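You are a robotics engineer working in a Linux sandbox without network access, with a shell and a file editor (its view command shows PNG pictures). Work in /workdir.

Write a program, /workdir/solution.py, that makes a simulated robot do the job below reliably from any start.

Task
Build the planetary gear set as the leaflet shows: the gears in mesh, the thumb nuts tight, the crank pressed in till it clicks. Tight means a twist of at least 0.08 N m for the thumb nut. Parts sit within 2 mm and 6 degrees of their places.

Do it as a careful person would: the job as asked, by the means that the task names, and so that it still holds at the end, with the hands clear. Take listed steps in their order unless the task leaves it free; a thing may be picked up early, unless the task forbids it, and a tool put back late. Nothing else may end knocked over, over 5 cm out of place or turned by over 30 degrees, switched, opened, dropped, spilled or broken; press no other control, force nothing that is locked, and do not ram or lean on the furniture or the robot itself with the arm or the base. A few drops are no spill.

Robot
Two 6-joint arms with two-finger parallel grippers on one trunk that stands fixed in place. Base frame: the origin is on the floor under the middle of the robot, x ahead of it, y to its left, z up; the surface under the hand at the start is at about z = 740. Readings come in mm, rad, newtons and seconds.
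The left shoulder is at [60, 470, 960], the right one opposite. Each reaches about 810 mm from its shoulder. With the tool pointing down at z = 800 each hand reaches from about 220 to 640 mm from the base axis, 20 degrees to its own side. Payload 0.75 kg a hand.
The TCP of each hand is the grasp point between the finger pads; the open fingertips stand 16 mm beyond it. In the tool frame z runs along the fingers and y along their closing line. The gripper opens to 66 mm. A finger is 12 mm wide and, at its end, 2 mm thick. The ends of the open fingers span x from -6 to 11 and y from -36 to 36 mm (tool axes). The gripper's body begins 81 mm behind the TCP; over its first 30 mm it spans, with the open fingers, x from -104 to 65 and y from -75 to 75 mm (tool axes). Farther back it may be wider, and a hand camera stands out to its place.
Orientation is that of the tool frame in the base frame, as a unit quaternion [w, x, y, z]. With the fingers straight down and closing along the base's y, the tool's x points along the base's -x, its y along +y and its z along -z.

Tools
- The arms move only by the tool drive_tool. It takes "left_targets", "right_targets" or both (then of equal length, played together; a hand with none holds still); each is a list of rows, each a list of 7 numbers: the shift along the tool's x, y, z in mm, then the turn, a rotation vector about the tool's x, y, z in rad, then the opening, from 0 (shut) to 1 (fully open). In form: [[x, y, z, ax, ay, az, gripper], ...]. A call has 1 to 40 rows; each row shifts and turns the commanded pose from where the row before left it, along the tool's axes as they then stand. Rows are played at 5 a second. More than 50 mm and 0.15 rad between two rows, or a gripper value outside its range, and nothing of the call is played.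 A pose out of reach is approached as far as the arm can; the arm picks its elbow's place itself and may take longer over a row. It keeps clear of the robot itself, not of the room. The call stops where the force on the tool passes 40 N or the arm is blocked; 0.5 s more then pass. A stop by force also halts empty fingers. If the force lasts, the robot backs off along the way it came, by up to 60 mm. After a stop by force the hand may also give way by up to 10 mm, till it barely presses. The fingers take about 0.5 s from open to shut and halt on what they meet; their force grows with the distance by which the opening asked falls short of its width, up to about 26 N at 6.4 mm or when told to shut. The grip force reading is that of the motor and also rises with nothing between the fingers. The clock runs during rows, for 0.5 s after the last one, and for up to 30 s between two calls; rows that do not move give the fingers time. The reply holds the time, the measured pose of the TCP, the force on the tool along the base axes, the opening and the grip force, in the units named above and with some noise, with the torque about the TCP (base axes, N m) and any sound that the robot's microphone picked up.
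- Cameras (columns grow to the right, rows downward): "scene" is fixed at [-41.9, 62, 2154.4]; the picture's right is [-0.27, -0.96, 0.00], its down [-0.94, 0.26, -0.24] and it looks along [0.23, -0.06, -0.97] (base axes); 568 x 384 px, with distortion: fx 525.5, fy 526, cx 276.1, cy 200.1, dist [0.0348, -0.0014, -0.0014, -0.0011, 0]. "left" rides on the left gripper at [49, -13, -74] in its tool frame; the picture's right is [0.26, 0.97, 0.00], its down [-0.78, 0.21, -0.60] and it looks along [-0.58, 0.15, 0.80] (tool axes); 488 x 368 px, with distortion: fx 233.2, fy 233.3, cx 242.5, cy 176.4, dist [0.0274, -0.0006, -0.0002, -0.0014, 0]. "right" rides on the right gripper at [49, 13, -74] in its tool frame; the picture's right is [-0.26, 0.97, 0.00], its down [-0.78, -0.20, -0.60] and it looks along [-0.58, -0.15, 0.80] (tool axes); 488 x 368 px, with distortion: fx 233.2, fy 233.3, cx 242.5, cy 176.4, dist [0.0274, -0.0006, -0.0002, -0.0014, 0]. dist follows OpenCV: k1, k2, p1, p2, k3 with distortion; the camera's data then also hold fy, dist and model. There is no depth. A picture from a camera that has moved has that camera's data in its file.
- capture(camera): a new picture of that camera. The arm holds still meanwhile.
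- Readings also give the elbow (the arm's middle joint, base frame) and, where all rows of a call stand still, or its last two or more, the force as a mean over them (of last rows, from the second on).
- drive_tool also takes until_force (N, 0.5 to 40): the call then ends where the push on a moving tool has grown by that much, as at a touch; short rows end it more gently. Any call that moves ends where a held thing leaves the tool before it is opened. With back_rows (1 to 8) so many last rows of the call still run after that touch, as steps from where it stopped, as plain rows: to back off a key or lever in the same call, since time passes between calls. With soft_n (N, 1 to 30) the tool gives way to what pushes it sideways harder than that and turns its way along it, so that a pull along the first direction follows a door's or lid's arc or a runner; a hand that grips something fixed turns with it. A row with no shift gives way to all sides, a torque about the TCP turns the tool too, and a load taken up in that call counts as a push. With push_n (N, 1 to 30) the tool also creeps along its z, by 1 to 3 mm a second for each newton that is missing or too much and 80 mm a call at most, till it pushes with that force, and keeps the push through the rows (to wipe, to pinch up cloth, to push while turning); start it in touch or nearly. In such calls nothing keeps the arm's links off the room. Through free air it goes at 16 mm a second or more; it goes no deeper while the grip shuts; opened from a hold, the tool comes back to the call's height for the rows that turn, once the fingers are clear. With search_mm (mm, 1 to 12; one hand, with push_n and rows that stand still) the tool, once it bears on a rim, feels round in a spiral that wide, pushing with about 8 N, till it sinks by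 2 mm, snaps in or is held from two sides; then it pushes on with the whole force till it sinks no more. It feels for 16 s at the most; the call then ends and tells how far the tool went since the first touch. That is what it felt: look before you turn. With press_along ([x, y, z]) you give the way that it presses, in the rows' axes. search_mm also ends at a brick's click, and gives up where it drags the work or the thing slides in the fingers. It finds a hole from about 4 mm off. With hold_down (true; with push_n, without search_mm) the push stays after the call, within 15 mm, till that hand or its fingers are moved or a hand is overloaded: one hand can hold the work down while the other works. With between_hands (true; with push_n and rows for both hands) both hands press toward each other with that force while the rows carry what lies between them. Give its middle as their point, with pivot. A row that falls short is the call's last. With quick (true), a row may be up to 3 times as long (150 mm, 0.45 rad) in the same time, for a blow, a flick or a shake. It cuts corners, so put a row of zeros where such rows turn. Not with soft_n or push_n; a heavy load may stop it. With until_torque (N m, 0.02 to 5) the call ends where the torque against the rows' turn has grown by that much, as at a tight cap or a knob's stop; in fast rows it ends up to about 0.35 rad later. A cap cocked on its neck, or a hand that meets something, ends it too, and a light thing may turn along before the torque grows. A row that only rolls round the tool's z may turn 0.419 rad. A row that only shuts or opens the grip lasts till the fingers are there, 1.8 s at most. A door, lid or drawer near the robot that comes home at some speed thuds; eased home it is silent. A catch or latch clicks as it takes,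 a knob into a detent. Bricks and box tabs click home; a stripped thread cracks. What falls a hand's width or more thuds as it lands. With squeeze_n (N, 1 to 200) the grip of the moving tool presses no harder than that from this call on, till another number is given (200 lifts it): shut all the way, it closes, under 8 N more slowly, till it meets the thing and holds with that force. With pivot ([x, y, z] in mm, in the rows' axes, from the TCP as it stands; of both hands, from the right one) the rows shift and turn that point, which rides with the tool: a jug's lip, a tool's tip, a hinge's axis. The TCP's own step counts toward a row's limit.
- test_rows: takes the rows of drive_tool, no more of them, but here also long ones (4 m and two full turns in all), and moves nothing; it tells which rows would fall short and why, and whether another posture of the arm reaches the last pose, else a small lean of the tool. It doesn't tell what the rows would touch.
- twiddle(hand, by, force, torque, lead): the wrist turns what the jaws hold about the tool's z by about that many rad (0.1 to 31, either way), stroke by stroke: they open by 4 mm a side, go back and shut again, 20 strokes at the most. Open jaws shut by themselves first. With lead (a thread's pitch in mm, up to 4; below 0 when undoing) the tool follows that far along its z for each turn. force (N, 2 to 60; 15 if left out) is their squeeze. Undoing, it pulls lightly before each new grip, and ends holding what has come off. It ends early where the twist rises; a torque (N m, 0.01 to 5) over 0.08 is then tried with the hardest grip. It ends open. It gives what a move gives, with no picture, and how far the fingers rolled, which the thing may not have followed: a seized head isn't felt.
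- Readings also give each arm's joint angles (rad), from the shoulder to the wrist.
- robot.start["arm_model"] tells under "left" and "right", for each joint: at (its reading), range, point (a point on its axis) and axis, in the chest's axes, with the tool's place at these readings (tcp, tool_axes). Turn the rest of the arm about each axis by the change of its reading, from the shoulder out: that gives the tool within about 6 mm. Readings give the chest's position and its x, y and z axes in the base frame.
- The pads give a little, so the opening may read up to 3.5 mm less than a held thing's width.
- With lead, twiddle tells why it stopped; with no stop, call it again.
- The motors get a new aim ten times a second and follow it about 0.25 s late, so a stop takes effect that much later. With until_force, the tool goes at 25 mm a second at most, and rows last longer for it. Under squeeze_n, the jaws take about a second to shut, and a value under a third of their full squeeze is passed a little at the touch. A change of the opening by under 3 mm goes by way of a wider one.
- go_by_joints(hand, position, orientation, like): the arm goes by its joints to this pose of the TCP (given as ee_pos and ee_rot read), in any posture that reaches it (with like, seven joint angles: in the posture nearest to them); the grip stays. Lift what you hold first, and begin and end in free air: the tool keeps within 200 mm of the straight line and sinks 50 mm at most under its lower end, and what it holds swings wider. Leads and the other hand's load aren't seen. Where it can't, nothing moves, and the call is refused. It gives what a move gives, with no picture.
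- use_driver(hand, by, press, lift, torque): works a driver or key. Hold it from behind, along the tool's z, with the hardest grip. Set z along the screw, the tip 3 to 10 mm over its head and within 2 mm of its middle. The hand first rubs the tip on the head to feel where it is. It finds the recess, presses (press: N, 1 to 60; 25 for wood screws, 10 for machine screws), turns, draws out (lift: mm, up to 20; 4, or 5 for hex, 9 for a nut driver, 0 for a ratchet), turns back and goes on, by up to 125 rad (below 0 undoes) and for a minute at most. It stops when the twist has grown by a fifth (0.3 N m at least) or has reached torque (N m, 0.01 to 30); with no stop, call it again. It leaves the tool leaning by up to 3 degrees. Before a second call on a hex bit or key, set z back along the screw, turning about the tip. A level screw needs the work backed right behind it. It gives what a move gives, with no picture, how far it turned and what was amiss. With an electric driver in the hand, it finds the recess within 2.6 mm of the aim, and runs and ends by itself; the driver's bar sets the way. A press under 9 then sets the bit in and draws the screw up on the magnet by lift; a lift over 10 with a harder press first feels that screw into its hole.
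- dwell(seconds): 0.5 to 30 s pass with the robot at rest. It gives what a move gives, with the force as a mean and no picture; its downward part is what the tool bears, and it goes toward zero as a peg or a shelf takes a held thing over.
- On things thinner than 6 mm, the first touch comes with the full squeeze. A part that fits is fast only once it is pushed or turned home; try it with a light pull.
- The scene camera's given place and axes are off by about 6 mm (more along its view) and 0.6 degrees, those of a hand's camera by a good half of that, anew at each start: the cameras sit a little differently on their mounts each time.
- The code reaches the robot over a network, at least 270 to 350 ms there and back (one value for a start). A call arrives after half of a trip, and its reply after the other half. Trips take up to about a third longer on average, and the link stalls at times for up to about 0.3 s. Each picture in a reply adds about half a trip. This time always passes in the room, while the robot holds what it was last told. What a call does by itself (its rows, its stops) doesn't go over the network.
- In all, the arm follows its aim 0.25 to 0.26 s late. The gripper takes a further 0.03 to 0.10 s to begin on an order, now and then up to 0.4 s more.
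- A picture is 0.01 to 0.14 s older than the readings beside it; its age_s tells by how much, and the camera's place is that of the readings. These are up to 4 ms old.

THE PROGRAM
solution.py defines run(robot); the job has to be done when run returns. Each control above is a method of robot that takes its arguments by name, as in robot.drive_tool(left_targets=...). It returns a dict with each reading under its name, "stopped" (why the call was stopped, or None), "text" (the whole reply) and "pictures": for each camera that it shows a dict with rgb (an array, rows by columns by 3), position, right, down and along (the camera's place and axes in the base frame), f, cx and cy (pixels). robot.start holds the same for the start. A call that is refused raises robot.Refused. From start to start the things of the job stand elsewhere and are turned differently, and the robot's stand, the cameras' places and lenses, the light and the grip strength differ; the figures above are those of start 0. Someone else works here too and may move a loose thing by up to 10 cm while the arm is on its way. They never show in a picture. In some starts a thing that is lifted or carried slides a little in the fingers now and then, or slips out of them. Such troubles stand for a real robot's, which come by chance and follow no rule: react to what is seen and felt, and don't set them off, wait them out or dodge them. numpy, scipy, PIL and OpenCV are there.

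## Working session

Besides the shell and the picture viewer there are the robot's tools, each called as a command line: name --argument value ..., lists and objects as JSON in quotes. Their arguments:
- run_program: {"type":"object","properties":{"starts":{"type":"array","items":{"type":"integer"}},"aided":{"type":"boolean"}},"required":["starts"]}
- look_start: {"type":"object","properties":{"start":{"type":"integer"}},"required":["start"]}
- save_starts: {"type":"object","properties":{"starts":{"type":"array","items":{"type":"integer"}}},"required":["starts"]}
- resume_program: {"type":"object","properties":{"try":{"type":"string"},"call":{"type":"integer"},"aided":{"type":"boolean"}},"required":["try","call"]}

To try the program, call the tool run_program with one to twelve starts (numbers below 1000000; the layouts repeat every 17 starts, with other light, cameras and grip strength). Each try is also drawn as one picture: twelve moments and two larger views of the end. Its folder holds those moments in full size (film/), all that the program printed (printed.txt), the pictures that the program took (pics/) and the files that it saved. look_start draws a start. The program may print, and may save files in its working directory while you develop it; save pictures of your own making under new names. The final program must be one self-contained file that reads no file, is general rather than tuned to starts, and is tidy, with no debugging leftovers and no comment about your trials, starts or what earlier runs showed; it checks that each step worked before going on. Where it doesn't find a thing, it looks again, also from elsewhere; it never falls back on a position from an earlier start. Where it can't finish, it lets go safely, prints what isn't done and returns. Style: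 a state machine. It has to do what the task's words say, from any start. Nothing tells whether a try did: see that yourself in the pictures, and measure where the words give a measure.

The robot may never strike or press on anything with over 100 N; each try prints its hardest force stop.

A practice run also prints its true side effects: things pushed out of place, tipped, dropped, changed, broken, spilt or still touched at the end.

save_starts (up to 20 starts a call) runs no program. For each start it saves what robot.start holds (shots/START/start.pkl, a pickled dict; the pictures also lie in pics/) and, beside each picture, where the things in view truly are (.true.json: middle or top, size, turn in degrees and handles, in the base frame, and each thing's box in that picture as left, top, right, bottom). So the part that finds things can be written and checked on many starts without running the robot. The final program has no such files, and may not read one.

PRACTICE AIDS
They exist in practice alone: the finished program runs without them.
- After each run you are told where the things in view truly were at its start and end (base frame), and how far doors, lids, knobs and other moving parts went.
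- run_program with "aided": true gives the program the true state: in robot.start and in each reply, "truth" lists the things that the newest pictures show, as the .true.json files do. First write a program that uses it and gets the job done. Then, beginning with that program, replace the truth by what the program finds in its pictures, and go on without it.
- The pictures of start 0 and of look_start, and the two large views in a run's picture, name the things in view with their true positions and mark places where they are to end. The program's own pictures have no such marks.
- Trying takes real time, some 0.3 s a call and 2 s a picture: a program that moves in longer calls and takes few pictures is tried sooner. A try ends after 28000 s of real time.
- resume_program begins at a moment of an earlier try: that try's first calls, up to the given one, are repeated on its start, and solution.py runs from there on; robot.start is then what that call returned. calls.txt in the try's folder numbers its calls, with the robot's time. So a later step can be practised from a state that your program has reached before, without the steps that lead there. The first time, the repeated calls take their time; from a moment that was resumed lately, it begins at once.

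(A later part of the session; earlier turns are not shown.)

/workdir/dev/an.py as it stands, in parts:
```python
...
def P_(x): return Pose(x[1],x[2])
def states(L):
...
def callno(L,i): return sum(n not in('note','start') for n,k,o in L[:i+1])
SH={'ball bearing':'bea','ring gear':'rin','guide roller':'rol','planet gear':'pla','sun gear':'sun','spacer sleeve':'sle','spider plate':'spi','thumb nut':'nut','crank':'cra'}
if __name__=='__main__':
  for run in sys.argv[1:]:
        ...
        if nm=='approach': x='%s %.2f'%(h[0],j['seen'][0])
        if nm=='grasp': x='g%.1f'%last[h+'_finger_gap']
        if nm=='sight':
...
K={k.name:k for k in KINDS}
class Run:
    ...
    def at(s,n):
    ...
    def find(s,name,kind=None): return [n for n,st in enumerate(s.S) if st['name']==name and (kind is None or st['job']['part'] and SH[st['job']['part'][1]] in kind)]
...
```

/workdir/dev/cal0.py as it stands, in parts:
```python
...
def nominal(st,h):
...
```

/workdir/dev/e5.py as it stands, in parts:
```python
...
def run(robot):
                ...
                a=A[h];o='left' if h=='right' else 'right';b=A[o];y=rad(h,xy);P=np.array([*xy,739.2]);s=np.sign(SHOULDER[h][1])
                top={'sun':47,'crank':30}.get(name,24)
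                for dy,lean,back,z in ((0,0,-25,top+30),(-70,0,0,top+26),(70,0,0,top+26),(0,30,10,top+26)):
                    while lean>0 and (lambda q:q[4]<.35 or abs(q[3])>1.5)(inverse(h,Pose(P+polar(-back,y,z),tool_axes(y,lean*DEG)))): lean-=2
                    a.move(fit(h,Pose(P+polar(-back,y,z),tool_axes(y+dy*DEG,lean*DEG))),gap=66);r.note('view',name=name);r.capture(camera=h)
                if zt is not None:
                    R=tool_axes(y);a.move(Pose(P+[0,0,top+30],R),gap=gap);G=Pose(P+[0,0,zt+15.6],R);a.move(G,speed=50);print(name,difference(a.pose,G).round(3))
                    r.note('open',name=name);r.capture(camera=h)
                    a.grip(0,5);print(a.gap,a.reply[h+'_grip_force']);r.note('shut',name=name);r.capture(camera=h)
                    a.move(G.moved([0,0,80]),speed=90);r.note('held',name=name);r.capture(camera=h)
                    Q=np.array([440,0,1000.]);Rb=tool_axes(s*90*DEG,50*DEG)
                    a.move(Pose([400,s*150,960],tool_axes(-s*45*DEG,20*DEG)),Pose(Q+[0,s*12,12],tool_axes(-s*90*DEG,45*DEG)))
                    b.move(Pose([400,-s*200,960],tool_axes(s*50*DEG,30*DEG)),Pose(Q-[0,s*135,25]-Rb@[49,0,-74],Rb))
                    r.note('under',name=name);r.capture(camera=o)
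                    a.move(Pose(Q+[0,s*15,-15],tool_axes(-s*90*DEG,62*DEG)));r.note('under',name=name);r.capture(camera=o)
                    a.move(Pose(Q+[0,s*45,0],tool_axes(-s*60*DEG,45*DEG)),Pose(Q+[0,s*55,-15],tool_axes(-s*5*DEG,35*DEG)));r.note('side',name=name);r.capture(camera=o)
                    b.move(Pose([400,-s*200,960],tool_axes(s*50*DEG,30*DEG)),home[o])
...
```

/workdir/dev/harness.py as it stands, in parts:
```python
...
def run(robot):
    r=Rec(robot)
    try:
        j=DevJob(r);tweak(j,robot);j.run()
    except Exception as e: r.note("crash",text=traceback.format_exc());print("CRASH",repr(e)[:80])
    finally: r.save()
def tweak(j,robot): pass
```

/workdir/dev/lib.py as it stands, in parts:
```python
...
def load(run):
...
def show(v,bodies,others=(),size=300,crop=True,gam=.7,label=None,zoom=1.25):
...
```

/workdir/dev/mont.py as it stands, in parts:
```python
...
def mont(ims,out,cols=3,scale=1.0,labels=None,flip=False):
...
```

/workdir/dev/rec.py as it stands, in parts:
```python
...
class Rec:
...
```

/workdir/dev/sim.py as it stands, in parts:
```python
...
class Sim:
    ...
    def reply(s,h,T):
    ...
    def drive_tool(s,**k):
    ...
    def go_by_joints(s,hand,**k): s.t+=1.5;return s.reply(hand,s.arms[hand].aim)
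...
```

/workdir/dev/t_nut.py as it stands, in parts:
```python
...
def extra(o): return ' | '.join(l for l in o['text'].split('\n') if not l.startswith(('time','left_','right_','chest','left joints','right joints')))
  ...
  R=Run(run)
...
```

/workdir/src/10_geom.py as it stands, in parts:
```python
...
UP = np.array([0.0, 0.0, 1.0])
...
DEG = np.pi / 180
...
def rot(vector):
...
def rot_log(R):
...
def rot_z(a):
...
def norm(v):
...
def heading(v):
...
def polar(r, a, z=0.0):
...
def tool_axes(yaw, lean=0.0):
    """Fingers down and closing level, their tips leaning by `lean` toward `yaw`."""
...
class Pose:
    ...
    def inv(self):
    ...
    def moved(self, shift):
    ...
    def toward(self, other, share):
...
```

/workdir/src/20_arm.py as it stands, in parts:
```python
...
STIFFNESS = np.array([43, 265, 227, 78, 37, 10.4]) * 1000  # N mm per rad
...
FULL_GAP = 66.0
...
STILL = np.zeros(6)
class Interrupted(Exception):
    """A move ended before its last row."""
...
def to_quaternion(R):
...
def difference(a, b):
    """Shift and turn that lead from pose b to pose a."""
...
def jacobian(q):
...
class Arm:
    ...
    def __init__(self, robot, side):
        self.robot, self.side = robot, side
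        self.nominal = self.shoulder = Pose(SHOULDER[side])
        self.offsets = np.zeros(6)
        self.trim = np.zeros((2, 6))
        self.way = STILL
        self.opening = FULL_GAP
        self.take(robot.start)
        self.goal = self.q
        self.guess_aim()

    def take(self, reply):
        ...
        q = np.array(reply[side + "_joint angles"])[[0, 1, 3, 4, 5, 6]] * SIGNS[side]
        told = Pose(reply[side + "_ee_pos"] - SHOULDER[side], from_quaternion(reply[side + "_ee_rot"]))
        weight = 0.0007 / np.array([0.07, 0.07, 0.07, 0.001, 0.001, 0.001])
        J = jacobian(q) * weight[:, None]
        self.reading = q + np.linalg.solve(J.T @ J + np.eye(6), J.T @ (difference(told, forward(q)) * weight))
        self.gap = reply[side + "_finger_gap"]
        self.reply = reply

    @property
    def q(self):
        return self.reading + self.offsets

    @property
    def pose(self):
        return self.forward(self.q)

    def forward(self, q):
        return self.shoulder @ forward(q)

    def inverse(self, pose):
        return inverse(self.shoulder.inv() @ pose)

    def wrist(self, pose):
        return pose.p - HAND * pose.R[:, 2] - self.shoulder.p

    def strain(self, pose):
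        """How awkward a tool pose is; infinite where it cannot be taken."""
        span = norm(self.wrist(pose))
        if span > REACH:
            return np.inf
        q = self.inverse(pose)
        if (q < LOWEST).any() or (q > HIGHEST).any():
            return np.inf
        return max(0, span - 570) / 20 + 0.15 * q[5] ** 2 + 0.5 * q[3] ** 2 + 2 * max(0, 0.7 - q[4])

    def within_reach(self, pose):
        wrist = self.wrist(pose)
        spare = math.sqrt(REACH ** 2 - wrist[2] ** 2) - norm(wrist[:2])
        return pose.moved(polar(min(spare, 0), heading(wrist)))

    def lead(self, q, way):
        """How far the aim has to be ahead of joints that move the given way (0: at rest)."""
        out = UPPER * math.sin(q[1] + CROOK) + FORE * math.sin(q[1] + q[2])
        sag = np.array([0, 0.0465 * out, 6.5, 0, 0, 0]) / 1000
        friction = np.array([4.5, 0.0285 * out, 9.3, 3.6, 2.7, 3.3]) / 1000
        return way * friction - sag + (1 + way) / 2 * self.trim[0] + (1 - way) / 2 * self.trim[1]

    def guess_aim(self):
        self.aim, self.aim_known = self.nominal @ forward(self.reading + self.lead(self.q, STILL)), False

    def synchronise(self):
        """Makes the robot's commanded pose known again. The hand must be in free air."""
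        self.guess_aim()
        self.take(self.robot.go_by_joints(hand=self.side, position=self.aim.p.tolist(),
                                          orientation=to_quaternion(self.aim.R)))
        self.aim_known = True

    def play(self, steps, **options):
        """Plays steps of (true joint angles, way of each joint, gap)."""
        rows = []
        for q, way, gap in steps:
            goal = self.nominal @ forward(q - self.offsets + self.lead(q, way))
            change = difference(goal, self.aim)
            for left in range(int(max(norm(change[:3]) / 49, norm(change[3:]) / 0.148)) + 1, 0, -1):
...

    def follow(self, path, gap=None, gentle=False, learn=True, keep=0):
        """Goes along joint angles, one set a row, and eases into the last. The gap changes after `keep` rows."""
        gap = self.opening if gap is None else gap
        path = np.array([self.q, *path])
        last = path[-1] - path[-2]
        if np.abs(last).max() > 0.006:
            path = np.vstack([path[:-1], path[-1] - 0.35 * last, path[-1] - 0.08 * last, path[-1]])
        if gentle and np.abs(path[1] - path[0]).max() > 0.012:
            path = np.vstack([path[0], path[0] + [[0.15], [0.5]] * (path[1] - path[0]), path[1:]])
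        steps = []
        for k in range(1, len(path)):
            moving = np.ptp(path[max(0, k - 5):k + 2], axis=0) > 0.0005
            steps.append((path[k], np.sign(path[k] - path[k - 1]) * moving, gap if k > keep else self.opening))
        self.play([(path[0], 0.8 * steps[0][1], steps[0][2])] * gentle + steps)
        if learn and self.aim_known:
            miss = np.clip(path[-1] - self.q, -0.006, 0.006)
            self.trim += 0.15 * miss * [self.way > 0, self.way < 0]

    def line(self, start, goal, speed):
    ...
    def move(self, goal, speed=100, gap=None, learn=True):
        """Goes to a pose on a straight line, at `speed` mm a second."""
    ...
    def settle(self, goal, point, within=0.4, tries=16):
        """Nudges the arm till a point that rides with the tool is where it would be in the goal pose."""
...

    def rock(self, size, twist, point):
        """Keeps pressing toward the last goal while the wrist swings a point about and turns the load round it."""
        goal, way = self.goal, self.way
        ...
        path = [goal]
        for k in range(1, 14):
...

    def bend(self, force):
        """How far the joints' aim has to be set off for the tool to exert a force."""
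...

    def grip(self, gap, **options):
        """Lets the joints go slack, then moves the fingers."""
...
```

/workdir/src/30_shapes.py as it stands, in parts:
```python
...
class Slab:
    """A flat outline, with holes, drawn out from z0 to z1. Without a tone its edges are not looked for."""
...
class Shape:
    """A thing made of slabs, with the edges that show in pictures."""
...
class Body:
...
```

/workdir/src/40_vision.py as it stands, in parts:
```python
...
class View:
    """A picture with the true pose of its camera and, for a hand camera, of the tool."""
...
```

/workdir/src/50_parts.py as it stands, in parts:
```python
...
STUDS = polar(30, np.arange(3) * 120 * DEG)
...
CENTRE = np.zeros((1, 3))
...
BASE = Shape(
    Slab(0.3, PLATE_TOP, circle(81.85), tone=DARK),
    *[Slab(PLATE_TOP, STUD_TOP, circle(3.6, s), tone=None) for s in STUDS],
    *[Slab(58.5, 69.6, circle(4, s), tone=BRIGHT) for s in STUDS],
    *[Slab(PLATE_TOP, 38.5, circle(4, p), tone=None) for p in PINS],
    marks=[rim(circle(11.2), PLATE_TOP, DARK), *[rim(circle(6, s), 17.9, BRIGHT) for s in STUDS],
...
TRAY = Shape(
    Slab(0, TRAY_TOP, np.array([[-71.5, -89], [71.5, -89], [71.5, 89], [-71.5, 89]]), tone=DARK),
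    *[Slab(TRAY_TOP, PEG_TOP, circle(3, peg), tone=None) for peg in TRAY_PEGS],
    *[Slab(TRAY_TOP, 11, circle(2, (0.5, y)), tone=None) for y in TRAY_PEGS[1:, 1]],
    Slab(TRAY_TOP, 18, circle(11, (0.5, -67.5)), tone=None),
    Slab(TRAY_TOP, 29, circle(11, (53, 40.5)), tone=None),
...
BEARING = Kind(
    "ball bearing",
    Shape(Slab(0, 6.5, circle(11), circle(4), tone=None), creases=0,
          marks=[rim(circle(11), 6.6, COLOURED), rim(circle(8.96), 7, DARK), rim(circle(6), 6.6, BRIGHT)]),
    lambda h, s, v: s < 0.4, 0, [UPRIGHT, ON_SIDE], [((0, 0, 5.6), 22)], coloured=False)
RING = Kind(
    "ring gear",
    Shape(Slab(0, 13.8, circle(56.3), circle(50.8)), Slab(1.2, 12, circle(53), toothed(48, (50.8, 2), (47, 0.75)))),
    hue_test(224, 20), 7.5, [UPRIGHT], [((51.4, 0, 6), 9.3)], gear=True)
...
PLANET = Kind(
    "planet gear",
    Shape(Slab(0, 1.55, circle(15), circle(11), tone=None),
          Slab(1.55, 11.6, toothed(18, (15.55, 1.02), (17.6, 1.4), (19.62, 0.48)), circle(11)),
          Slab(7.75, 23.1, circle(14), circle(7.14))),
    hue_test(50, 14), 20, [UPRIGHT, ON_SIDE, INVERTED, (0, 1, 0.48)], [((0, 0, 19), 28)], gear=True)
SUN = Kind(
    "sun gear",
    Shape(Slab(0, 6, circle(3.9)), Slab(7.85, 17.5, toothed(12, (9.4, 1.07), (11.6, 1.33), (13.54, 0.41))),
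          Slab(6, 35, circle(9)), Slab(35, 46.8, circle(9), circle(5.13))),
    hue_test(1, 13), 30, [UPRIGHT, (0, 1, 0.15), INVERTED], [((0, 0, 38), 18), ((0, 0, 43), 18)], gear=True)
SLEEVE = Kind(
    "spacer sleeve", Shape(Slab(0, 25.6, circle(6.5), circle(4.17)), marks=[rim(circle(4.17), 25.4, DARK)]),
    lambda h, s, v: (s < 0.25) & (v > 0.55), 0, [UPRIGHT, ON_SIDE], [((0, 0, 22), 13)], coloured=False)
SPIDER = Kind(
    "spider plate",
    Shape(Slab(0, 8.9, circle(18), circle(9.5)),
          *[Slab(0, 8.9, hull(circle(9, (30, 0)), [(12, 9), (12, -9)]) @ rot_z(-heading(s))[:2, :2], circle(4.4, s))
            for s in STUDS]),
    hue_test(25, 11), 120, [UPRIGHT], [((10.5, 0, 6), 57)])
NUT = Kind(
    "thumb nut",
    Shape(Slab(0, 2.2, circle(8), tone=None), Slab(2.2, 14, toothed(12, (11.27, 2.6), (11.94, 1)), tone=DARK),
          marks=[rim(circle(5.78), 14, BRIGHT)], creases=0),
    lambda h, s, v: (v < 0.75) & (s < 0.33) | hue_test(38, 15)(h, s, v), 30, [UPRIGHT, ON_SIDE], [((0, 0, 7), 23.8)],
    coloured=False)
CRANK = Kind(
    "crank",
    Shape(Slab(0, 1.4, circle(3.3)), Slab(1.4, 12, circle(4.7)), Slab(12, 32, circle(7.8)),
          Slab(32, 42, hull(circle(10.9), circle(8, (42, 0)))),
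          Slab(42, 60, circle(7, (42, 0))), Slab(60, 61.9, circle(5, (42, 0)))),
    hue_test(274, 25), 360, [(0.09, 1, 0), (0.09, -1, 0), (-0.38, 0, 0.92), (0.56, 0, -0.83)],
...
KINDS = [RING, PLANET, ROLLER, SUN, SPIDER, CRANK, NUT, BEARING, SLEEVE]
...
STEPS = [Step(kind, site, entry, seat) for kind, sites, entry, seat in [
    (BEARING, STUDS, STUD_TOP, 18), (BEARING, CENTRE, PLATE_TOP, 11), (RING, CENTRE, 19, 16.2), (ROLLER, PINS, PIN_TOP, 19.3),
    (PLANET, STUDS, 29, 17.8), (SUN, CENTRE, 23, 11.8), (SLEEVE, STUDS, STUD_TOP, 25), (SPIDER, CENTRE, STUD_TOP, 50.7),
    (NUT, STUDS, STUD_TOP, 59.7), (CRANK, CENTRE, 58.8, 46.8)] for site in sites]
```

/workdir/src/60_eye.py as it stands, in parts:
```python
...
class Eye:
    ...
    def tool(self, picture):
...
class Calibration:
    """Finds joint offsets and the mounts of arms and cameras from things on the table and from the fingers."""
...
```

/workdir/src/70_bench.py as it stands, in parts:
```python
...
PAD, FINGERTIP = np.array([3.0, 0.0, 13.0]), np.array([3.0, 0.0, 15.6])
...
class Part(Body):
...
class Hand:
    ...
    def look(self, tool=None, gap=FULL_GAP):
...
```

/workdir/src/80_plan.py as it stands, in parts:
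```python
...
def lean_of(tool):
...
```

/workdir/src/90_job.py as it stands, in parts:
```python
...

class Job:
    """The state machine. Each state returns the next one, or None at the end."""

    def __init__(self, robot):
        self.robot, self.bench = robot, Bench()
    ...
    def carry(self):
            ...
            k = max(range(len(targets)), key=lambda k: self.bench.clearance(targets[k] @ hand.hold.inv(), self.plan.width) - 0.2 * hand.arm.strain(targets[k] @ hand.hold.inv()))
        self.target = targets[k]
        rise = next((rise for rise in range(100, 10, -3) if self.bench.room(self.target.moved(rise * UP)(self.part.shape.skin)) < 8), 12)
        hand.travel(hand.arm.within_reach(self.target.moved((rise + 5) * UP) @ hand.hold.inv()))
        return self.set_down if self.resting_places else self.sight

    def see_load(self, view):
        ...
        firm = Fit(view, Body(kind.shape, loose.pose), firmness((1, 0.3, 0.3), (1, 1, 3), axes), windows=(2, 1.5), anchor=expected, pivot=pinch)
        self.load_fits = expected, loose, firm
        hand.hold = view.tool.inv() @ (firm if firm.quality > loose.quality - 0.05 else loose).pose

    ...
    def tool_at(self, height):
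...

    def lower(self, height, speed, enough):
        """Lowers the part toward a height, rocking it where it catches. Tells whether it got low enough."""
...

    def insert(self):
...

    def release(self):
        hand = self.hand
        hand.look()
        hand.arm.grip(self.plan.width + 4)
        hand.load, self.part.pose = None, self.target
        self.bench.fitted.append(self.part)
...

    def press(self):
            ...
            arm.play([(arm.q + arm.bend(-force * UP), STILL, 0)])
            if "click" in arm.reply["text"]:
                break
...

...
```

View /workdir/v/a.png

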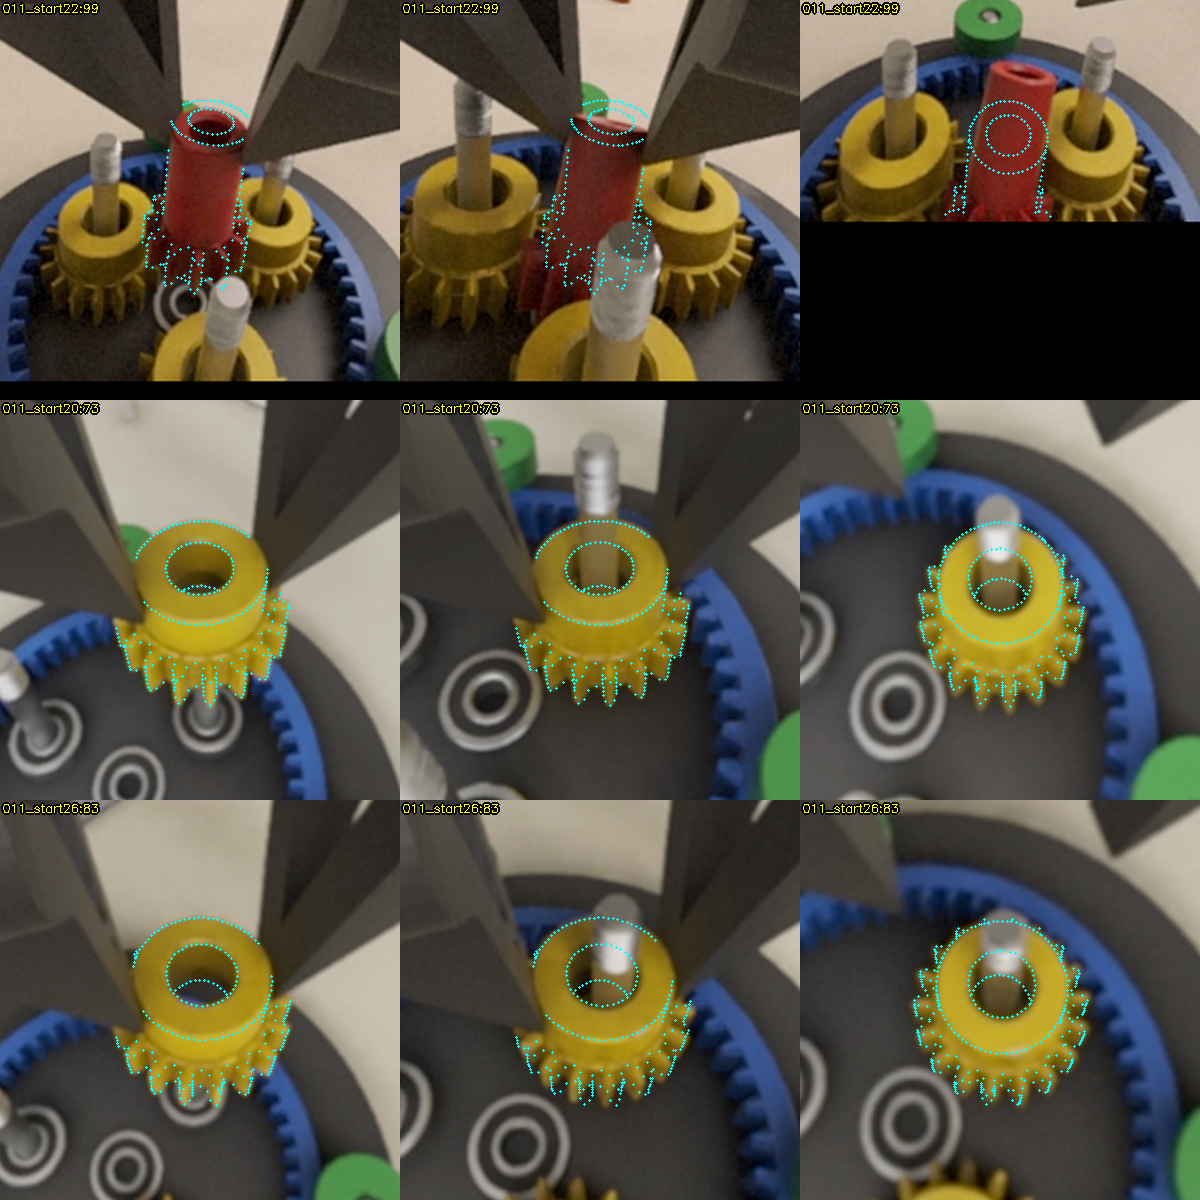

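```bash
cd /workdir && export OMP_NUM_THREADS=1; cat > dev/t_load.py <<'EOF'
"collects sight pictures with truth into /tmp/loads_<run>.pkl"
import sys; sys.path.insert(0,'dev')
from t_nut import *
for run in sys.argv[1:]:
    R=Run(run);D=[]
    for n in R.find('sight'):
        st,V=R.at(n);v=V[0];k=K[st['job']['part'][1]];e=P_(st['job']['load_fits'][0]);held=v.tool@P_(st['hold']);tr=v.picture['truth']
        tb=[t['centre'] for t in tr if 'base' in t['name']]
        c=[(np.array(t['centre'])-tb[0]+[0,0,35]+[*R.bench.base.pose.p[:2],740],t['tilt']) for t in tr if t['name']==k.name and tb]
        c=min(c,key=lambda x:norm(x[0]-held(k.shape.middle))) if c else None
        if c and norm(c[0]-held(k.shape.middle))>15: c=None
        p={a:b for a,b in v.picture.items() if a not in('eye','rd','note','truth')};D.append((run,n,k.name,p,(v.camera.p,v.camera.R),(v.tool.p,v.tool.R),v.gap,(e.p,e.R),c))
        if c and k not in(SPIDER,CRANK):
            de,dh=c[0]-e(k.shape.middle),c[0]-held(k.shape.middle)
            if max(norm(de),norm(dh))>1.9 or c[1]>2: print(run[-2:],n,SH[k.name],'true-exp',de,'true-fit',dh,'tilt',c[1],'q %.2f %.2f'%(st['job']['load_fits'][1][2],st['job']['load_fits'][2][2]))
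    pickle.dump(D,open(f'/tmp/loads_{run}.pkl','wb'))
EOF
python dev/t_load.py 011_start{17,19,20,22,23,24,26,27}; cat > /tmp/a.py <<'EOF'
import sys; sys.path.insert(0,'dev')
from t_nut import *
R=Run('011_start20');last=None
for n,st in enumerate(R.S):
    for i in st['pics']:
        z=[(t['centre'][2],t['tilt']) for t in R.L[i][2]['truth'] if 'planet' in t['name'] and abs(t['centre'][0]-415)<9 and abs(t['centre'][1]-29)<9]
        if z and z!=last: print(n,st['name'],z);last=z
for run in 20,26,24:
    R=Run(f'011_start{run}');i=max(i for i,x in enumerate(R.L) if x[0]=='drive_tool');h=list(R.L[i][1])[0][:-8];j=max(j for j in range(i) if 'left_ee_pos' in R.L[j][2])
    print(run,R.S[-1]['name'],extra(R.L[i][2]),R.L[j][2][h+'_joint angles'],R.L[i][2][h+'_joint angles'])
print([(j['range']) for j in R.L[0][2]['arm_model']['right']['joints']] if 'joints' in R.L[0][2]['arm_model']['right'] else R.L[0][2]['arm_model']['right'].keys())
EOF
python /tmp/a.py
```

```text
19 84 rol true-exp [-0.4  0.6  0.5] true-fit [-1.1  1.2  1.4] tilt 1 q 0.70 0.70
19 116 sun true-exp [ 0.1  0.8 -2.3] true-fit [ 1.   0.2 -2. ] tilt 0 q 0.60 0.61
19 140 sle true-exp [-0.9 -0.   1.2] true-fit [-0.5  3.6  1.3] tilt 1 q 0.89 0.89
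20 40 rin true-exp [ 1.7 -0.  -0.8] true-fit [ 2.1 -0.7 -0.2] tilt 1 q 0.19 0.20
22 98 sun true-exp [-0.9 -0.  -3.4] true-fit [ 0.1 -2.3 -3.6] tilt 1 q 0.43 0.42
22 106 sle true-exp [-1.2  1.5  0.1] true-fit [-0.7  0.7 -0.2] tilt 1 q 0.75 0.75
24 26 bea true-exp [ 1.2  0.  -1.6] true-fit [ 1.4  0.2 -1.6] tilt 0 q 0.96 0.96
24 58 rol true-exp [ 1.5 -0.6  1.2] true-fit [ 0.2  0.6  1.2] tilt 0 q 0.74 0.74
24 98 sun true-exp [ 0.9 -0.7 -1.2] true-fit [ 1.5 -0.3 -1.6] tilt 1 q 0.77 0.74
26 42 rin true-exp [-1.2  0.5  0.7] true-fit [-1.7 -1.   0.6] tilt 0 q 0.28 0.33
26 66 rol true-exp [ 0.6  0.9  1.7] true-fit [-0.3 -0.3  1. ] tilt 0 q 0.68 0.69
26 122 sle true-exp [ 0.1 -0.1 -0.1] true-fit [-2.1 -0.1  0.4] tilt 1 q 0.78 0.74
72 sight [(828.0, 0)]
74 release [(770.0, 2)]
75 inspect [(769.0, 0)]
82 release [(770.0, 2)]
83 inspect [(769.0, 0)]
146 inspect [(778.0, 9)]
20 inspect left hand out of reach, approached as far as the arm can: row 5 (row 5: joint 6 at its end (1 is at the shoulder); short by 8.0 mm and 0.017 rad) [1.014, 0.878, 0.0, 0.99, -0.07, 1.285, -3.06] [1.014, 0.852, 0.0, 0.962, -0.073, 1.347, -3.06]
26 inspect right hand out of reach, approached as far as the arm can: row 5 (row 5: joint 6 at its end (1 is at the shoulder); short by 16.0 mm and 0.017 rad) [0.918, 0.902, 0.0, 0.942, 0.079, 1.37, 3.056] [0.913, 0.887, 0.0, 0.934, 0.082, 1.408, 3.058]
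24 carry stopped in row 12 (left hand): the held thing left the tool; the commanded pose is now the measured one [0.572, 0.796, 0.0, 1.628, 0.532, 1.379, -2.773] [0.571, 0.489, 0.0, 1.607, 0.517, 1.646, -2.618]
dict_keys(['at', 'range', 'point', 'axis', 'slides', 'tcp', 'tool_axes'])
```

```bash
cd /workdir && export OMP_NUM_THREADS=1; cat > dev/loads.py <<'EOF'
import sys; sys.path.insert(0,'dev')
from t_nut import *
def loads(kind=None,pat='*'):
    for f in sorted(glob.glob(f'/tmp/loads_{pat}.pkl')):
        for run,n,name,p,cam,tool,gap,e,c in pickle.load(open(f,'rb')):
            if kind is None or SH[name] in kind: yield run[1:3]+'_'+run[9:]+':%d'%n,K[name],View(p,Pose(*cam),Pose(*tool),gap),Pose(*e),c
EOF
cat > /tmp/a.py <<'EOF'
import sys; sys.path.insert(0,'dev')
from loads import *
ims=[]
for a,k,v,e,c in loads():
    if k is SUN or a[3:] in('19:140','26:122','22:106','20:40','26:42'):
        ims.append(show(v,[Body(k.shape,e)],size=330,label=a,zoom=1.25 if k is not RING else .7))
        if k is SUN: print(a,c[0]-e(k.shape.middle),c[1],lean_of(v.tool)/DEG,e.inv()(v.tool(PAD)),[t['foot_top_z'] for t in [] ])
mont(ims,'v/a.png',4)
EOF
python /tmp/a.py
```

```text
11_19:116 [ 0.1  0.8 -2.3] 0 10.27042343730853 [-0.3  0.3 43.5] []
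11_20:96 [-0.1 -1.6  0.1] 1 0.3351288769500774 [ 0.1 -0.1 43.5] []
11_22:98 [-0.9 -0.  -3.4] 1 24.860435163584068 [-0.   0.  43.6] []
11_23:98 [-0.  -0.2  0.3] 0 0.5630142684882802 [ 0.  -0.2 43.2] []
11_24:98 [ 0.9 -0.7 -1.2] 1 0.02954618646264307 [ 0.2 -0.1 43. ] []
11_26:98 [-0.5 -0.1 -0.9] 1 14.100685844115828 [-0.2  0.3 43.7] []
11_27:104 [ 0.5 -0.6  0.2] 0 0.21115848937092507 [ 0.1 -0.1 43.1] []
```

View /workdir/v/a.png

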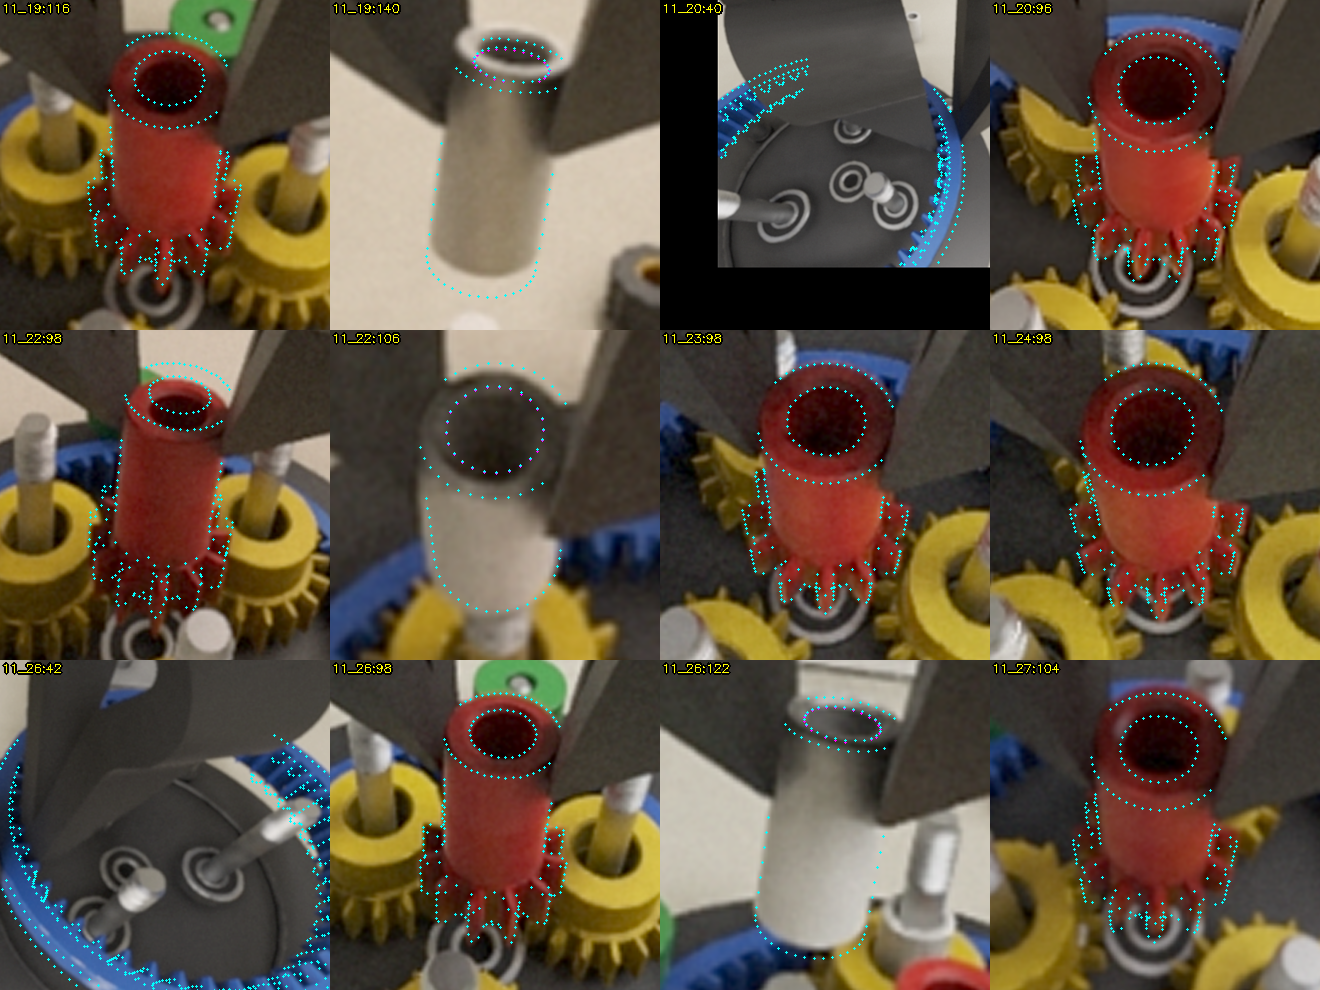

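```bash
cd /workdir
python - <<'EOF'
f='/workdir/src/20_arm.py';s=open(f).read()
old=s[s.index('    def guess_aim(self):'):s.index('    def follow(self')]
new='''    @property
    def efforts(self):
        """The joints' torques, in N mm, beyond what holds up the arm."""
        wrench = np.r_[self.reply[self.side + "_ft_force"], 1000 * np.array(self.reply[self.side + "_ft_torque"])]
        return jacobian(self.reading).T @ wrench

    def guess_aim(self):
        ahead = self.lead(self.q, STILL) + self.efforts / STIFFNESS * [0.4, 1, 1, 1, 1, 1]
        self.aim, self.aim_known = self.nominal @ forward(self.reading + ahead), False

    def synchronise(self):
        """Makes the robot's commanded pose known again. The hand must be in free air."""
        aim = self.nominal @ forward(self.reading + self.lead(self.q, STILL))
        self.take(self.robot.go_by_joints(hand=self.side, position=aim.p.tolist(), orientation=to_quaternion(aim.R)))
        self.aim, self.aim_known = aim, True

    def row(self, shift, turn):
        """A row, rounded as the robot rounds it, by which the aim is moved on."""
        shift, turn = np.round(shift, 1), np.round(turn / DEG, 2) * DEG
        self.aim = self.aim @ Pose(shift, rot(turn))
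        return [*shift.tolist(), *turn.tolist(), float(np.clip(self.opening / FULL_GAP, 0, 1))]

    def send(self, rows, **options):
        for first in range(0, len(rows), 40):
            self.take(self.robot.drive_tool(**{self.side + "_targets": rows[first:first + 40]}, **options))
            if self.reply["stopped"] or "out of reach" in self.reply["text"]:
                self.guess_aim()
                raise Interrupted(self.reply["stopped"] or "out of reach")

    def play(self, steps, **options):
        """Plays steps of (true joint angles, way of each joint, gap)."""
        rows = []
        for q, self.way, self.opening in steps:
            goal = self.nominal @ forward(q - self.offsets + self.lead(q, self.way))
            change = difference(goal, self.aim)
            for left in range(int(max(norm(change[:3]) / 49, norm(change[3:]) / 0.148)) + 1, 0, -1):
                step = self.aim.inv() @ self.aim.toward(goal, 1 / left)
                rows.append(self.row(step.p, rot_log(step.R)))
        self.send(rows, **options)

    def roll(self, angle, gap, speed=2.0, **options):
        """Sets the gap, then turns the hand alone till its joint is at an angle."""
        pause, self.opening = 3 * (gap != self.opening), gap
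        turn = angle - self.offsets[5] - inverse(self.nominal.inv() @ self.aim)[5]
        count = int(abs(turn) * 5 / speed) + 1
        self.send([self.row(0 * UP, step * UP) for step in [0] * pause + [turn / count] * count], **options)

'''
s=s.replace(old,new).replace("        self.goal = self.q\n","")
old=s[s.index('    def rock(self'):s.index('    def bend(self')]
new='''    def rock(self, tool, point, size, twist):
        """Leans lightly on the load at a tool pose, while the wrist swings a point about and turns the load round it."""
        q = self.inverse(tool)
        swing, lean = np.linalg.inv(jacobian(q)[:2, 3:5]), -3 / jacobian(q)[2, 1]
        path = [q]
        for k in range(1, 14):
            turned = self.inverse(tool.turned(rot_z(twist * math.sin(k * np.pi / 7)), tool(point)))
            path.append(turned + np.r_[0, 0, 0, swing @ polar(size, k)[:2], 0])
        path = np.array([*path, q]) + [0, lean, 0, 0, 0, 0]
        self.play([(q, np.r_[0, 1, 0, np.sign(step[3:])], self.opening) for q, step in zip(path[1:], np.diff(path, axis=0))])

'''
s=s.replace(old,new)
open(f,'w').write(s)

f='/workdir/src/50_parts.py';s=open(f).read()
s=s.replace('(PLANET, STUDS, 29, 17.8), (SUN, CENTRE, 23, 11.8)','(PLANET, STUDS, 30.5, 17.8), (SUN, CENTRE, 25, 11.8)')
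open(f,'w').write(s)

f='/workdir/src/90_job.py';s=open(f).read()
old=s[s.index('    def lower(self'):s.index('    def release(self)')]
new='''    def lower(self, offset):
        """Lowers the part in short steps, rocking it where it catches, till it is down or stuck."""
        arm, kind, point = self.hand.arm, self.part.kind, self.hand.hold.p
        twist = 0.25 * kind.period if kind in (PLANET, SUN) else 1.2 * DEG
        catches = 0
        while self.height() > self.depth + 1.0 and catches < 2:
            before = self.height()
            guided = kind in (BEARING, SLEEVE) and before < self.step.entry - 4 and not self.wiggles
            height = self.depth - 1 if guided else max(before - 5, self.depth - 1.5)
            miss = (self.tool_at(height)(point) + offset - arm.pose(point)) * [1, 1, 0]
            arm.move(arm.pose.moved((height - before) * UP + miss * (norm(miss) > 0.9)), 35 if guided else 15, learn=False)
            if self.height() > max(height + 2.2, self.depth + 1.5):
                arm.rock(self.tool_at(self.height()).moved(offset), point, 1.1 + 0.8 * catches, twist * (1 + catches))
                self.wiggles += 1
            catches = catches + 1 if self.height() > before - 1.5 else 0

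    def insert(self):
        step, hand, arm = self.step, self.hand, self.hand.arm
        self.wiggles = 0
        for self.pecks, offset in enumerate([np.zeros(3), *polar(1.2, np.array([0, 3, 1, 4, 2, 5]) * 60 * DEG)]):
            over, mouth = (self.tool_at(z).moved(offset) for z in (max(self.height() - 3, step.entry + 5), step.entry + 2))
            arm.follow(arm.line(arm.pose, over, 40) + arm.line(over, mouth, 60), gentle=True)
            arm.settle(mouth, hand.hold.p)
            if step.kind is NUT:
                return self.screw
            self.lower(offset)
            if self.height() < max(step.entry - 3, self.depth + 2):
                break
        self.reached = self.height()
        return self.release

    def screw(self):
        arm = self.hand.arm
        arm.move(arm.pose.moved((NUT_REST - 2 - self.height()) * UP), 15, learn=False)
        self.reached = self.height()
        axis, self.turned = PAD * UP, 0
        for _ in range(10):
            start = arm.q[5]
            try:
                arm.roll(STROKE, 0, until_torque=0.15, squeeze_n=10)
            except Interrupted:
                self.hand.look()
                for _ in range(4):
                    arm.roll(arm.q[5] + 0.02, 0)
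                break
            finally:
                self.turned += arm.q[5] - start
            arm.roll(-STROKE, self.plan.width + 8)
            self.hand.look()
            height = max(self.step.seat, NUT_REST - PITCH * (self.turned / (2 * np.pi) - 0.5))
            goal = Pose(self.bench.base.pose(self.step.site + (height + 7.5) * UP), tool_axes(heading(-arm.pose.R[:, 0]))) @ Pose(-axis)
            arm.settle(goal, axis, 0.9)
            arm.play([(arm.q + [0, 0.001, 0, 0, 0, 0], np.array([0, way, 0, 0, 0, 0]), 0) for way in (0, 0, 0, 0, 1)], squeeze_n=10)
        return self.release

'''
s=s.replace(old,new).replace("hand.arm.grip(self.plan.width + 4)\n        hand.load, self","hand.arm.grip(self.plan.width + 4, squeeze_n=200)\n        hand.load, self")
s=s.replace("\n\n\nclass Job:","\nNUT_REST, PITCH, STROKE = 67.0, 1.25, 2.75\n\n\nclass Job:").replace('if "click" in arm.reply["text"]','if "snap" in arm.reply["text"]')
s=s.replace("""        self.target = targets[k]
""","""        self.target = targets[k]
        if self.part.kind is NUT and not self.resting_places:
            self.target = self.target @ Pose(R=rot_z(STROKE + hand.arm.inverse(self.target @ hand.hold.inv())[5]))
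""")
open(f,'w').write(s)
f='/workdir/dev/harness.py';s=open(f).read()
s=s.replace("    r=Rec(robot)\n","    r=Rec(robot);prepare(r)\n").replace("def tweak(j,robot): pass","def tweak(j,robot): pass\ndef prepare(r): pass")
open(f,'w').write(s)
EOF
cat > dev/resume.py <<'EOF'
"python dev/resume.py run n: writes /tmp/tweak.py, which starts the job at state n (a 'choose') of that run"
import sys,base64,zlib; sys.path.insert(0,'dev')
from an import *
L,P=load(sys.argv[1]);S=states(L);n=int(sys.argv[2]);st=dict(S[n-1]);st['tabletop']=([s['tabletop'] for s in S if s['tabletop'] is not None][0]).astype('u1')
start={k:v for k,v in L[0][2].items() if k not in('truth','arm_model')};start['pictures']={c:{k:v for k,v in p.items() if k!='rgb'} for c,p in start['pictures'].items()}
open('/tmp/tweak.py','w').write(f'''
import base64,zlib
_start,_st=pickle.loads(zlib.decompress(base64.b64decode({base64.b64encode(zlib.compress(pickle.dumps((start,st))))!r})))
def prepare(r): r.start=_start;r.log[0]=('start',{{}},_start)
def tweak(j,robot):
    P_=lambda x:Pose(x[1],x[2]);K={{k.name:k for k in KINDS}};b=j.bench;st=_st
    j.calibration.errors=st['errors']
    for h,own in zip(j.hands,st['errors'].reshape(2,-1)*Calibration.SPREAD):
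        eye=h.eye;eye.arm.offsets,eye.mount=own[:6],eye.stated.turned(rot(own[9:12]),eye.stated.p).moved(own[6:9]);eye.arm.shoulder=eye.arm.nominal@Pose(own[12:15],rot([*own[15:],0]))
    o=j.robot.dwell(seconds=.5)
    for h in j.hands: h.arm.take(o);h.arm.opening=h.arm.gap;h.arm.synchronise();h.parked=abs(h.arm.pose.p[1])>470 and h.arm.pose.p[2]>960
    b.base=Body(BASE,P_(st['base']));b.tray=st['tray'] and Body(TRAY,P_(st['tray']))
    b.leaflet=st['leaflet'] and Body(Shape(Slab(-25,2,st['leaflet'][1],tone=None)),P_(st['leaflet'][0]))
    b.loose=[Part(K[p[1]],P_(p[2])) for p in st['loose']];b.fitted=[Part(K[p[1]],P_(p[2])) for p in st['fitted']]
    j.tabletop=st['tabletop'].astype(float);j.todo=list(STEPS[len(b.fitted):]);j.survey=j.{S[n]['name']}
''')
print(S[n]['name'],'call',callno(L,S[n]['i0']))
EOF
python dev/resume.py 011_start19 152; sed -n '1,3p' runs/011_start19/calls.txt; grep -n twiddle runs/011_start19/calls.txt | head -1; dev/build.sh /tmp/tweak.py
```

```text
choose call 445
1 0.9 s go_by_joints
2 2.0 s go_by_joints
3 6.3 s drive_tool
459:459 979.2 s twiddle
1760 solution.py
```

```bash
cd /workdir && OMP_NUM_THREADS=1 python -c "
import sys; sys.path.insert(0,'dev')
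from an import *
L,P=load('011_start19');print([callno(L,i) for i,x in enumerate(L) if x[0]=='twiddle'][:1])"; sed -n '443,447p' runs/011_start19/calls.txt
```

```text
[459]
443 887.6 s drive_tool
444 890.3 s drive_tool
445 890.7 s capture
446 897.2 s drive_tool
447 898.3 s go_by_joints
```

resume_program --try "011_start19" --call 445 --aided true

```text
start 19: the program ran to its end; ended at 1698 s after 457 calls; force stops 0; side effects: none; picture: runs/012_start19/film.png
truly, at the start (base frame, mm): gear set base middle [534.0, 91.0, 775.0], turned -85.0 degrees; ball bearing middle [504.0, 402.0, 756.0], turned -90.0 degrees; ball bearing middle [504.0, 357.0, 756.0], turned -90.0 degrees; ball bearing middle [504.0, 313.0, 756.0], turned -92.0 degrees; ball bearing middle [504.0, 268.0, 756.0], turned -90.0 degrees; ring gear middle [622.0, -101.0, 747.0], turned -116.0 degrees; planet gear middle [427.0, 269.0, 751.0], turned 20.0 degrees; spacer sleeve middle [669.0, 210.0, 753.0], turned 54.0 degrees; planet gear middle [524.0, -247.0, 751.0], turned 67.0 degrees; spacer sleeve middle [680.0, 130.0, 753.0], turned -133.0 degrees; planet gear middle [459.0, -52.0, 751.0], turned 25.0 degrees; spacer sleeve middle [551.0, 370.0, 759.0], turned 104.0 degrees; guide roller middle [352.0, 162.0, 750.0], turned -170.0 degrees; guide roller middle [391.0, -20.0, 750.0], turned 7.0 degrees; guide roller middle [398.0, 354.0, 750.0], turned -5.0 degrees; sun gear middle [608.0, 214.0, 763.0], turned 48.0 degrees
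truly, at the end (base frame, mm): gear set base middle [413.0, 35.0, 775.0], turned -83.0 degrees; ring gear middle [413.0, 35.0, 763.0], turned -56.0 degrees; planet gear middle [443.0, 39.0, 769.0], turned -9.0 degrees; spacer sleeve middle [395.0, 59.0, 778.0], turned 66.0 degrees; planet gear middle [402.0, 7.0, 769.0], turned 89.0 degrees; spacer sleeve middle [402.0, 7.0, 778.0], turned 130.0 degrees; planet gear middle [395.0, 59.0, 769.0], turned 30.0 degrees; spacer sleeve middle [443.0, 38.0, 778.0], turned 66.0 degrees; guide roller middle [438.0, 95.0, 770.0], turned -177.0 degrees; guide roller middle [348.0, 26.0, 770.0], turned 19.0 degrees; guide roller middle [453.0, -17.0, 770.0], turned -45.0 degrees; sun gear middle [413.0, 35.0, 775.0], turned 19.0 degrees; spider plate middle [421.0, 36.0, 796.0], turned -84.0 degrees; thumb nut middle [199.0, 107.0, 53.0], turned -46.0 degrees; thumb nut middle [443.0, 38.0, 807.0], turned -46.0 degrees; thumb nut middle [381.0, 29.0, 768.0], turned 36.0 degrees
CRASH Interrupted('out of reach')
```

```bash
cd /workdir && export OMP_NUM_THREADS=1; cat > dev/t_nut.py <<'EOF'
import sys; sys.path.insert(0,'dev')
from an import *
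np.set_printoptions(precision=1,suppress=True,linewidth=200,sign=' ')
def extra(o): return ' | '.join(l for l in o['text'].split('\n') if not l.startswith(('time','left_','right_','chest','left joints','right joints')))
if __name__=='__main__':
 for run in sys.argv[1:]:
  R=Run(run.split(':')[0])
  for k,n in enumerate(R.find('screw')):
    if ':' in run and str(k) not in run.split(':')[1]: continue
    st,_=R.at(n);hold=P_(st['hold']);T=P_(st['job']['target']);h=st['job']['hand'];t=st['t0'];print(run,n,h,'hold',hold.p,hold.R[:2,2]/DEG)
    for i in sorted(R.S[n-1]['calls'][-1:]+st['calls']+st['pics'])[:int(os.environ.get('N',99))]:
        o=R.L[i][2]
        if R.L[i][0]=='capture': print('       ',*[(t['name'][-4:],*t['centre'],t['yaw'],t['tilt']) for t in o['truth'] if 'base' in t['name'] or 'nut' in t['name'] and norm(t['centre']-T.p)<30]);continue
        rows=len(R.L[i][1][h+'_targets'])
        if rows==1 and len(R.L[i+1][1].get(h+'_targets',[]))==1 and o[h+'_finger_gap']>26: continue
        a=R.arm(i,h);print('  %3.0f %2d'%(o['time']-t,rows),a.pose(PAD*UP)-T.p-7*UP,(a.pose.R[:2,2]/DEG),'q6 %.3f tq %.2f'%(a.q[5],a.efforts[5]/1e3),'fz %.0f'%o[h+'_ft_force'][2],o[h+'_finger_gap'],o[h+'_grip_force'],extra(o)[:100]);t=o['time']
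EOF
python dev/t_nut.py 012_start19:0
```

```text
012_start19:0 6 left hold [  0.    0.   20.9] [ 0.4 -0.5]
    0  1 [-0.7 -0.1 12.9] [ 0.6 -0.5] q6 -2.752 tq 0.05 fz 2 22.8 32.5 
    2  4 [-0.8  1.3  7.7] [ 0.5 -0.3] q6 -2.754 tq -0.05 fz 7 22.8 33.0 
    4 14 [-1.   0.5  5.7] [ 0.6 -0.5] q6 2.735 tq -0.10 fz 3 23.1 11.1 
    4 17 [-3.   1.9 -0.2] [ 0.2 -0. ] q6 -2.738 tq 0.10 fz 1 32.2 0.1 
        ('base', 396.0, 43.0, 775.0, -76.0, 0)
    3  1 [-0.7  0.6  6.6] [ 0.1 -0.1] q6 -2.742 tq 0.02 fz 1 32.2 0.0 
    2  5 [-0.3 -0.2  6.3] [ 0.3 -0.3] q6 -2.742 tq 0.04 fz 5 23.4 9.8 
    6 14 [-0.   0.4  5.1] [ 0.2 -0.1] q6 2.737 tq -0.11 fz 1 23.4 9.1 
    5 17 [-1.1  0.3  3.4] [ 0.  -0.1] q6 -2.738 tq 0.13 fz 1 32.2 0.0 
        ('base', 396.0, 43.0, 775.0, -75.0, 0)
    2  1 [-0.6  0.8  5.5] [-0.3  0. ] q6 -2.740 tq -0.09 fz 0 32.2 0.1 
    2  5 [-0.3  0.3  5.7] [-0.2 -0.1] q6 -2.740 tq -0.01 fz 6 23.1 8.2 
    4 14 [-0.   0.4  4.5] [-0.3  0.2] q6 2.746 tq -0.12 fz 4 22.8 9.0 
    4 17 [-1.8  1.5  1.5] [-0.6  0.4] q6 -2.737 tq 0.08 fz 1 31.8 0.0 
        ('base', 396.0, 44.0, 775.0, -75.0, 0)
    2  1 [-0.3 -0.4  6.2] [-0.1 -0.1] q6 -2.742 tq -0.04 fz -5 31.8 0.0 
    2  5 [-0.4  0.4  6.7] [-0.4  0. ] q6 -2.742 tq -0.00 fz 3 23.4 8.4 
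    6 14 [-0.3  1.5  4.2] [-0.4  0.3] q6 2.735 tq -0.14 fz 3 23.4 9.2 
    4 17 [-0.6  0.7  1.6] [-0.4  0.2] q6 -2.744 tq 0.10 fz 0 31.5 0.0 
        ('base', 396.0, 44.0, 775.0, -75.0, 0)
    5  1 [-0.3  0.1  5.2] [-0.1 -0.2] q6 -2.746 tq 0.06 fz -4 31.5 0.1 
    2  5 [ 0.  -0.6  5.8] [ 0.  -0.4] q6 -2.746 tq 0.03 fz 2 22.8 9.1 
    5 14 [ 1.2  0.6  3.8] [-0.1 -0.2] q6 2.735 tq -0.09 fz 3 22.8 8.4 
    4 17 [ 0.   1.3  1.9] [-0.3 -0. ] q6 -2.737 tq 0.06 fz 1 31.8 0.1 
        ('base', 396.0, 44.0, 775.0, -75.0, 0)
    2  1 [ 0.7  0.1  3.4] [-0.1 -0.3] q6 -2.744 tq -0.10 fz -4 31.8 0.1 
    2  5 [ 0.2 -0.9  3.1] [-0.  -0.5] q6 -2.745 tq -0.10 fz 5 23.1 9.5 
    4 14 [ 1.5  0.4  1.9] [ 0.1 -0.3] q6 2.737 tq -0.10 fz 1 22.8 8.6 
    4 17 [-0.5  1.5 -0.3] [-0.5  0.2] q6 -2.737 tq 0.11 fz 1 31.8 0.1 
        ('base', 396.0, 44.0, 775.0, -75.0, 0)
    2  1 [ 0.4 -0.   2.9] [-0.3 -0.1] q6 -2.742 tq -0.05 fz -5 31.8 0.0 
    2  5 [ 0.6 -0.1  3.8] [-0.3 -0.1] q6 -2.742 tq -0.04 fz 4 23.4 9.0 
    4 14 [ 1.   1.2  1.5] [-0.3  0.1] q6 2.735 tq -0.19 fz 3 23.1 10.2 
    4 17 [ 0.2  1.1 -0.9] [-0.5  0.2] q6 -2.733 tq 0.08 fz 1 31.8 0.1 
        ('base', 397.0, 44.0, 775.0, -75.0, 0)
    4  1 [ 0.5 -0.2  0.3] [-0.1 -0.3] q6 -2.733 tq -0.03 fz 0 31.8 0.1 
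    2  5 [ 0.7 -0.7  0.2] [ 0.  -0.4] q6 -2.733 tq 0.00 fz 4 23.1 8.3 
    3 14 [-7.6  0.5  0.1] [-1.3  0.7] q6 -0.525 tq 0.08 fz 2 0.0 25.7 stopped in row 7 (left hand): the held thing left the tool; the commanded pose is now the measured o
        ('base', 405.0, 42.0, 775.0, -80.0, 0)
    2  1 [-7.5  0.4 -0. ] [-1.2  0.7] q6 -0.527 tq -0.09 fz 4 0.0 25.9 
    1  1 [-7.5  0.5  0.1] [-1.2  0.7] q6 -0.524 tq -0.05 fz 2 0.0 25.8 
    1  1 [-7.4  0.4  0. ] [-1.2  0.6] q6 -0.524 tq -0.06 fz 3 0.0 26.2 
    1  1 [-7.4  0.4 -0. ] [-1.2  0.6] q6 -0.524 tq -0.04 fz 3 0.0 25.8 
```

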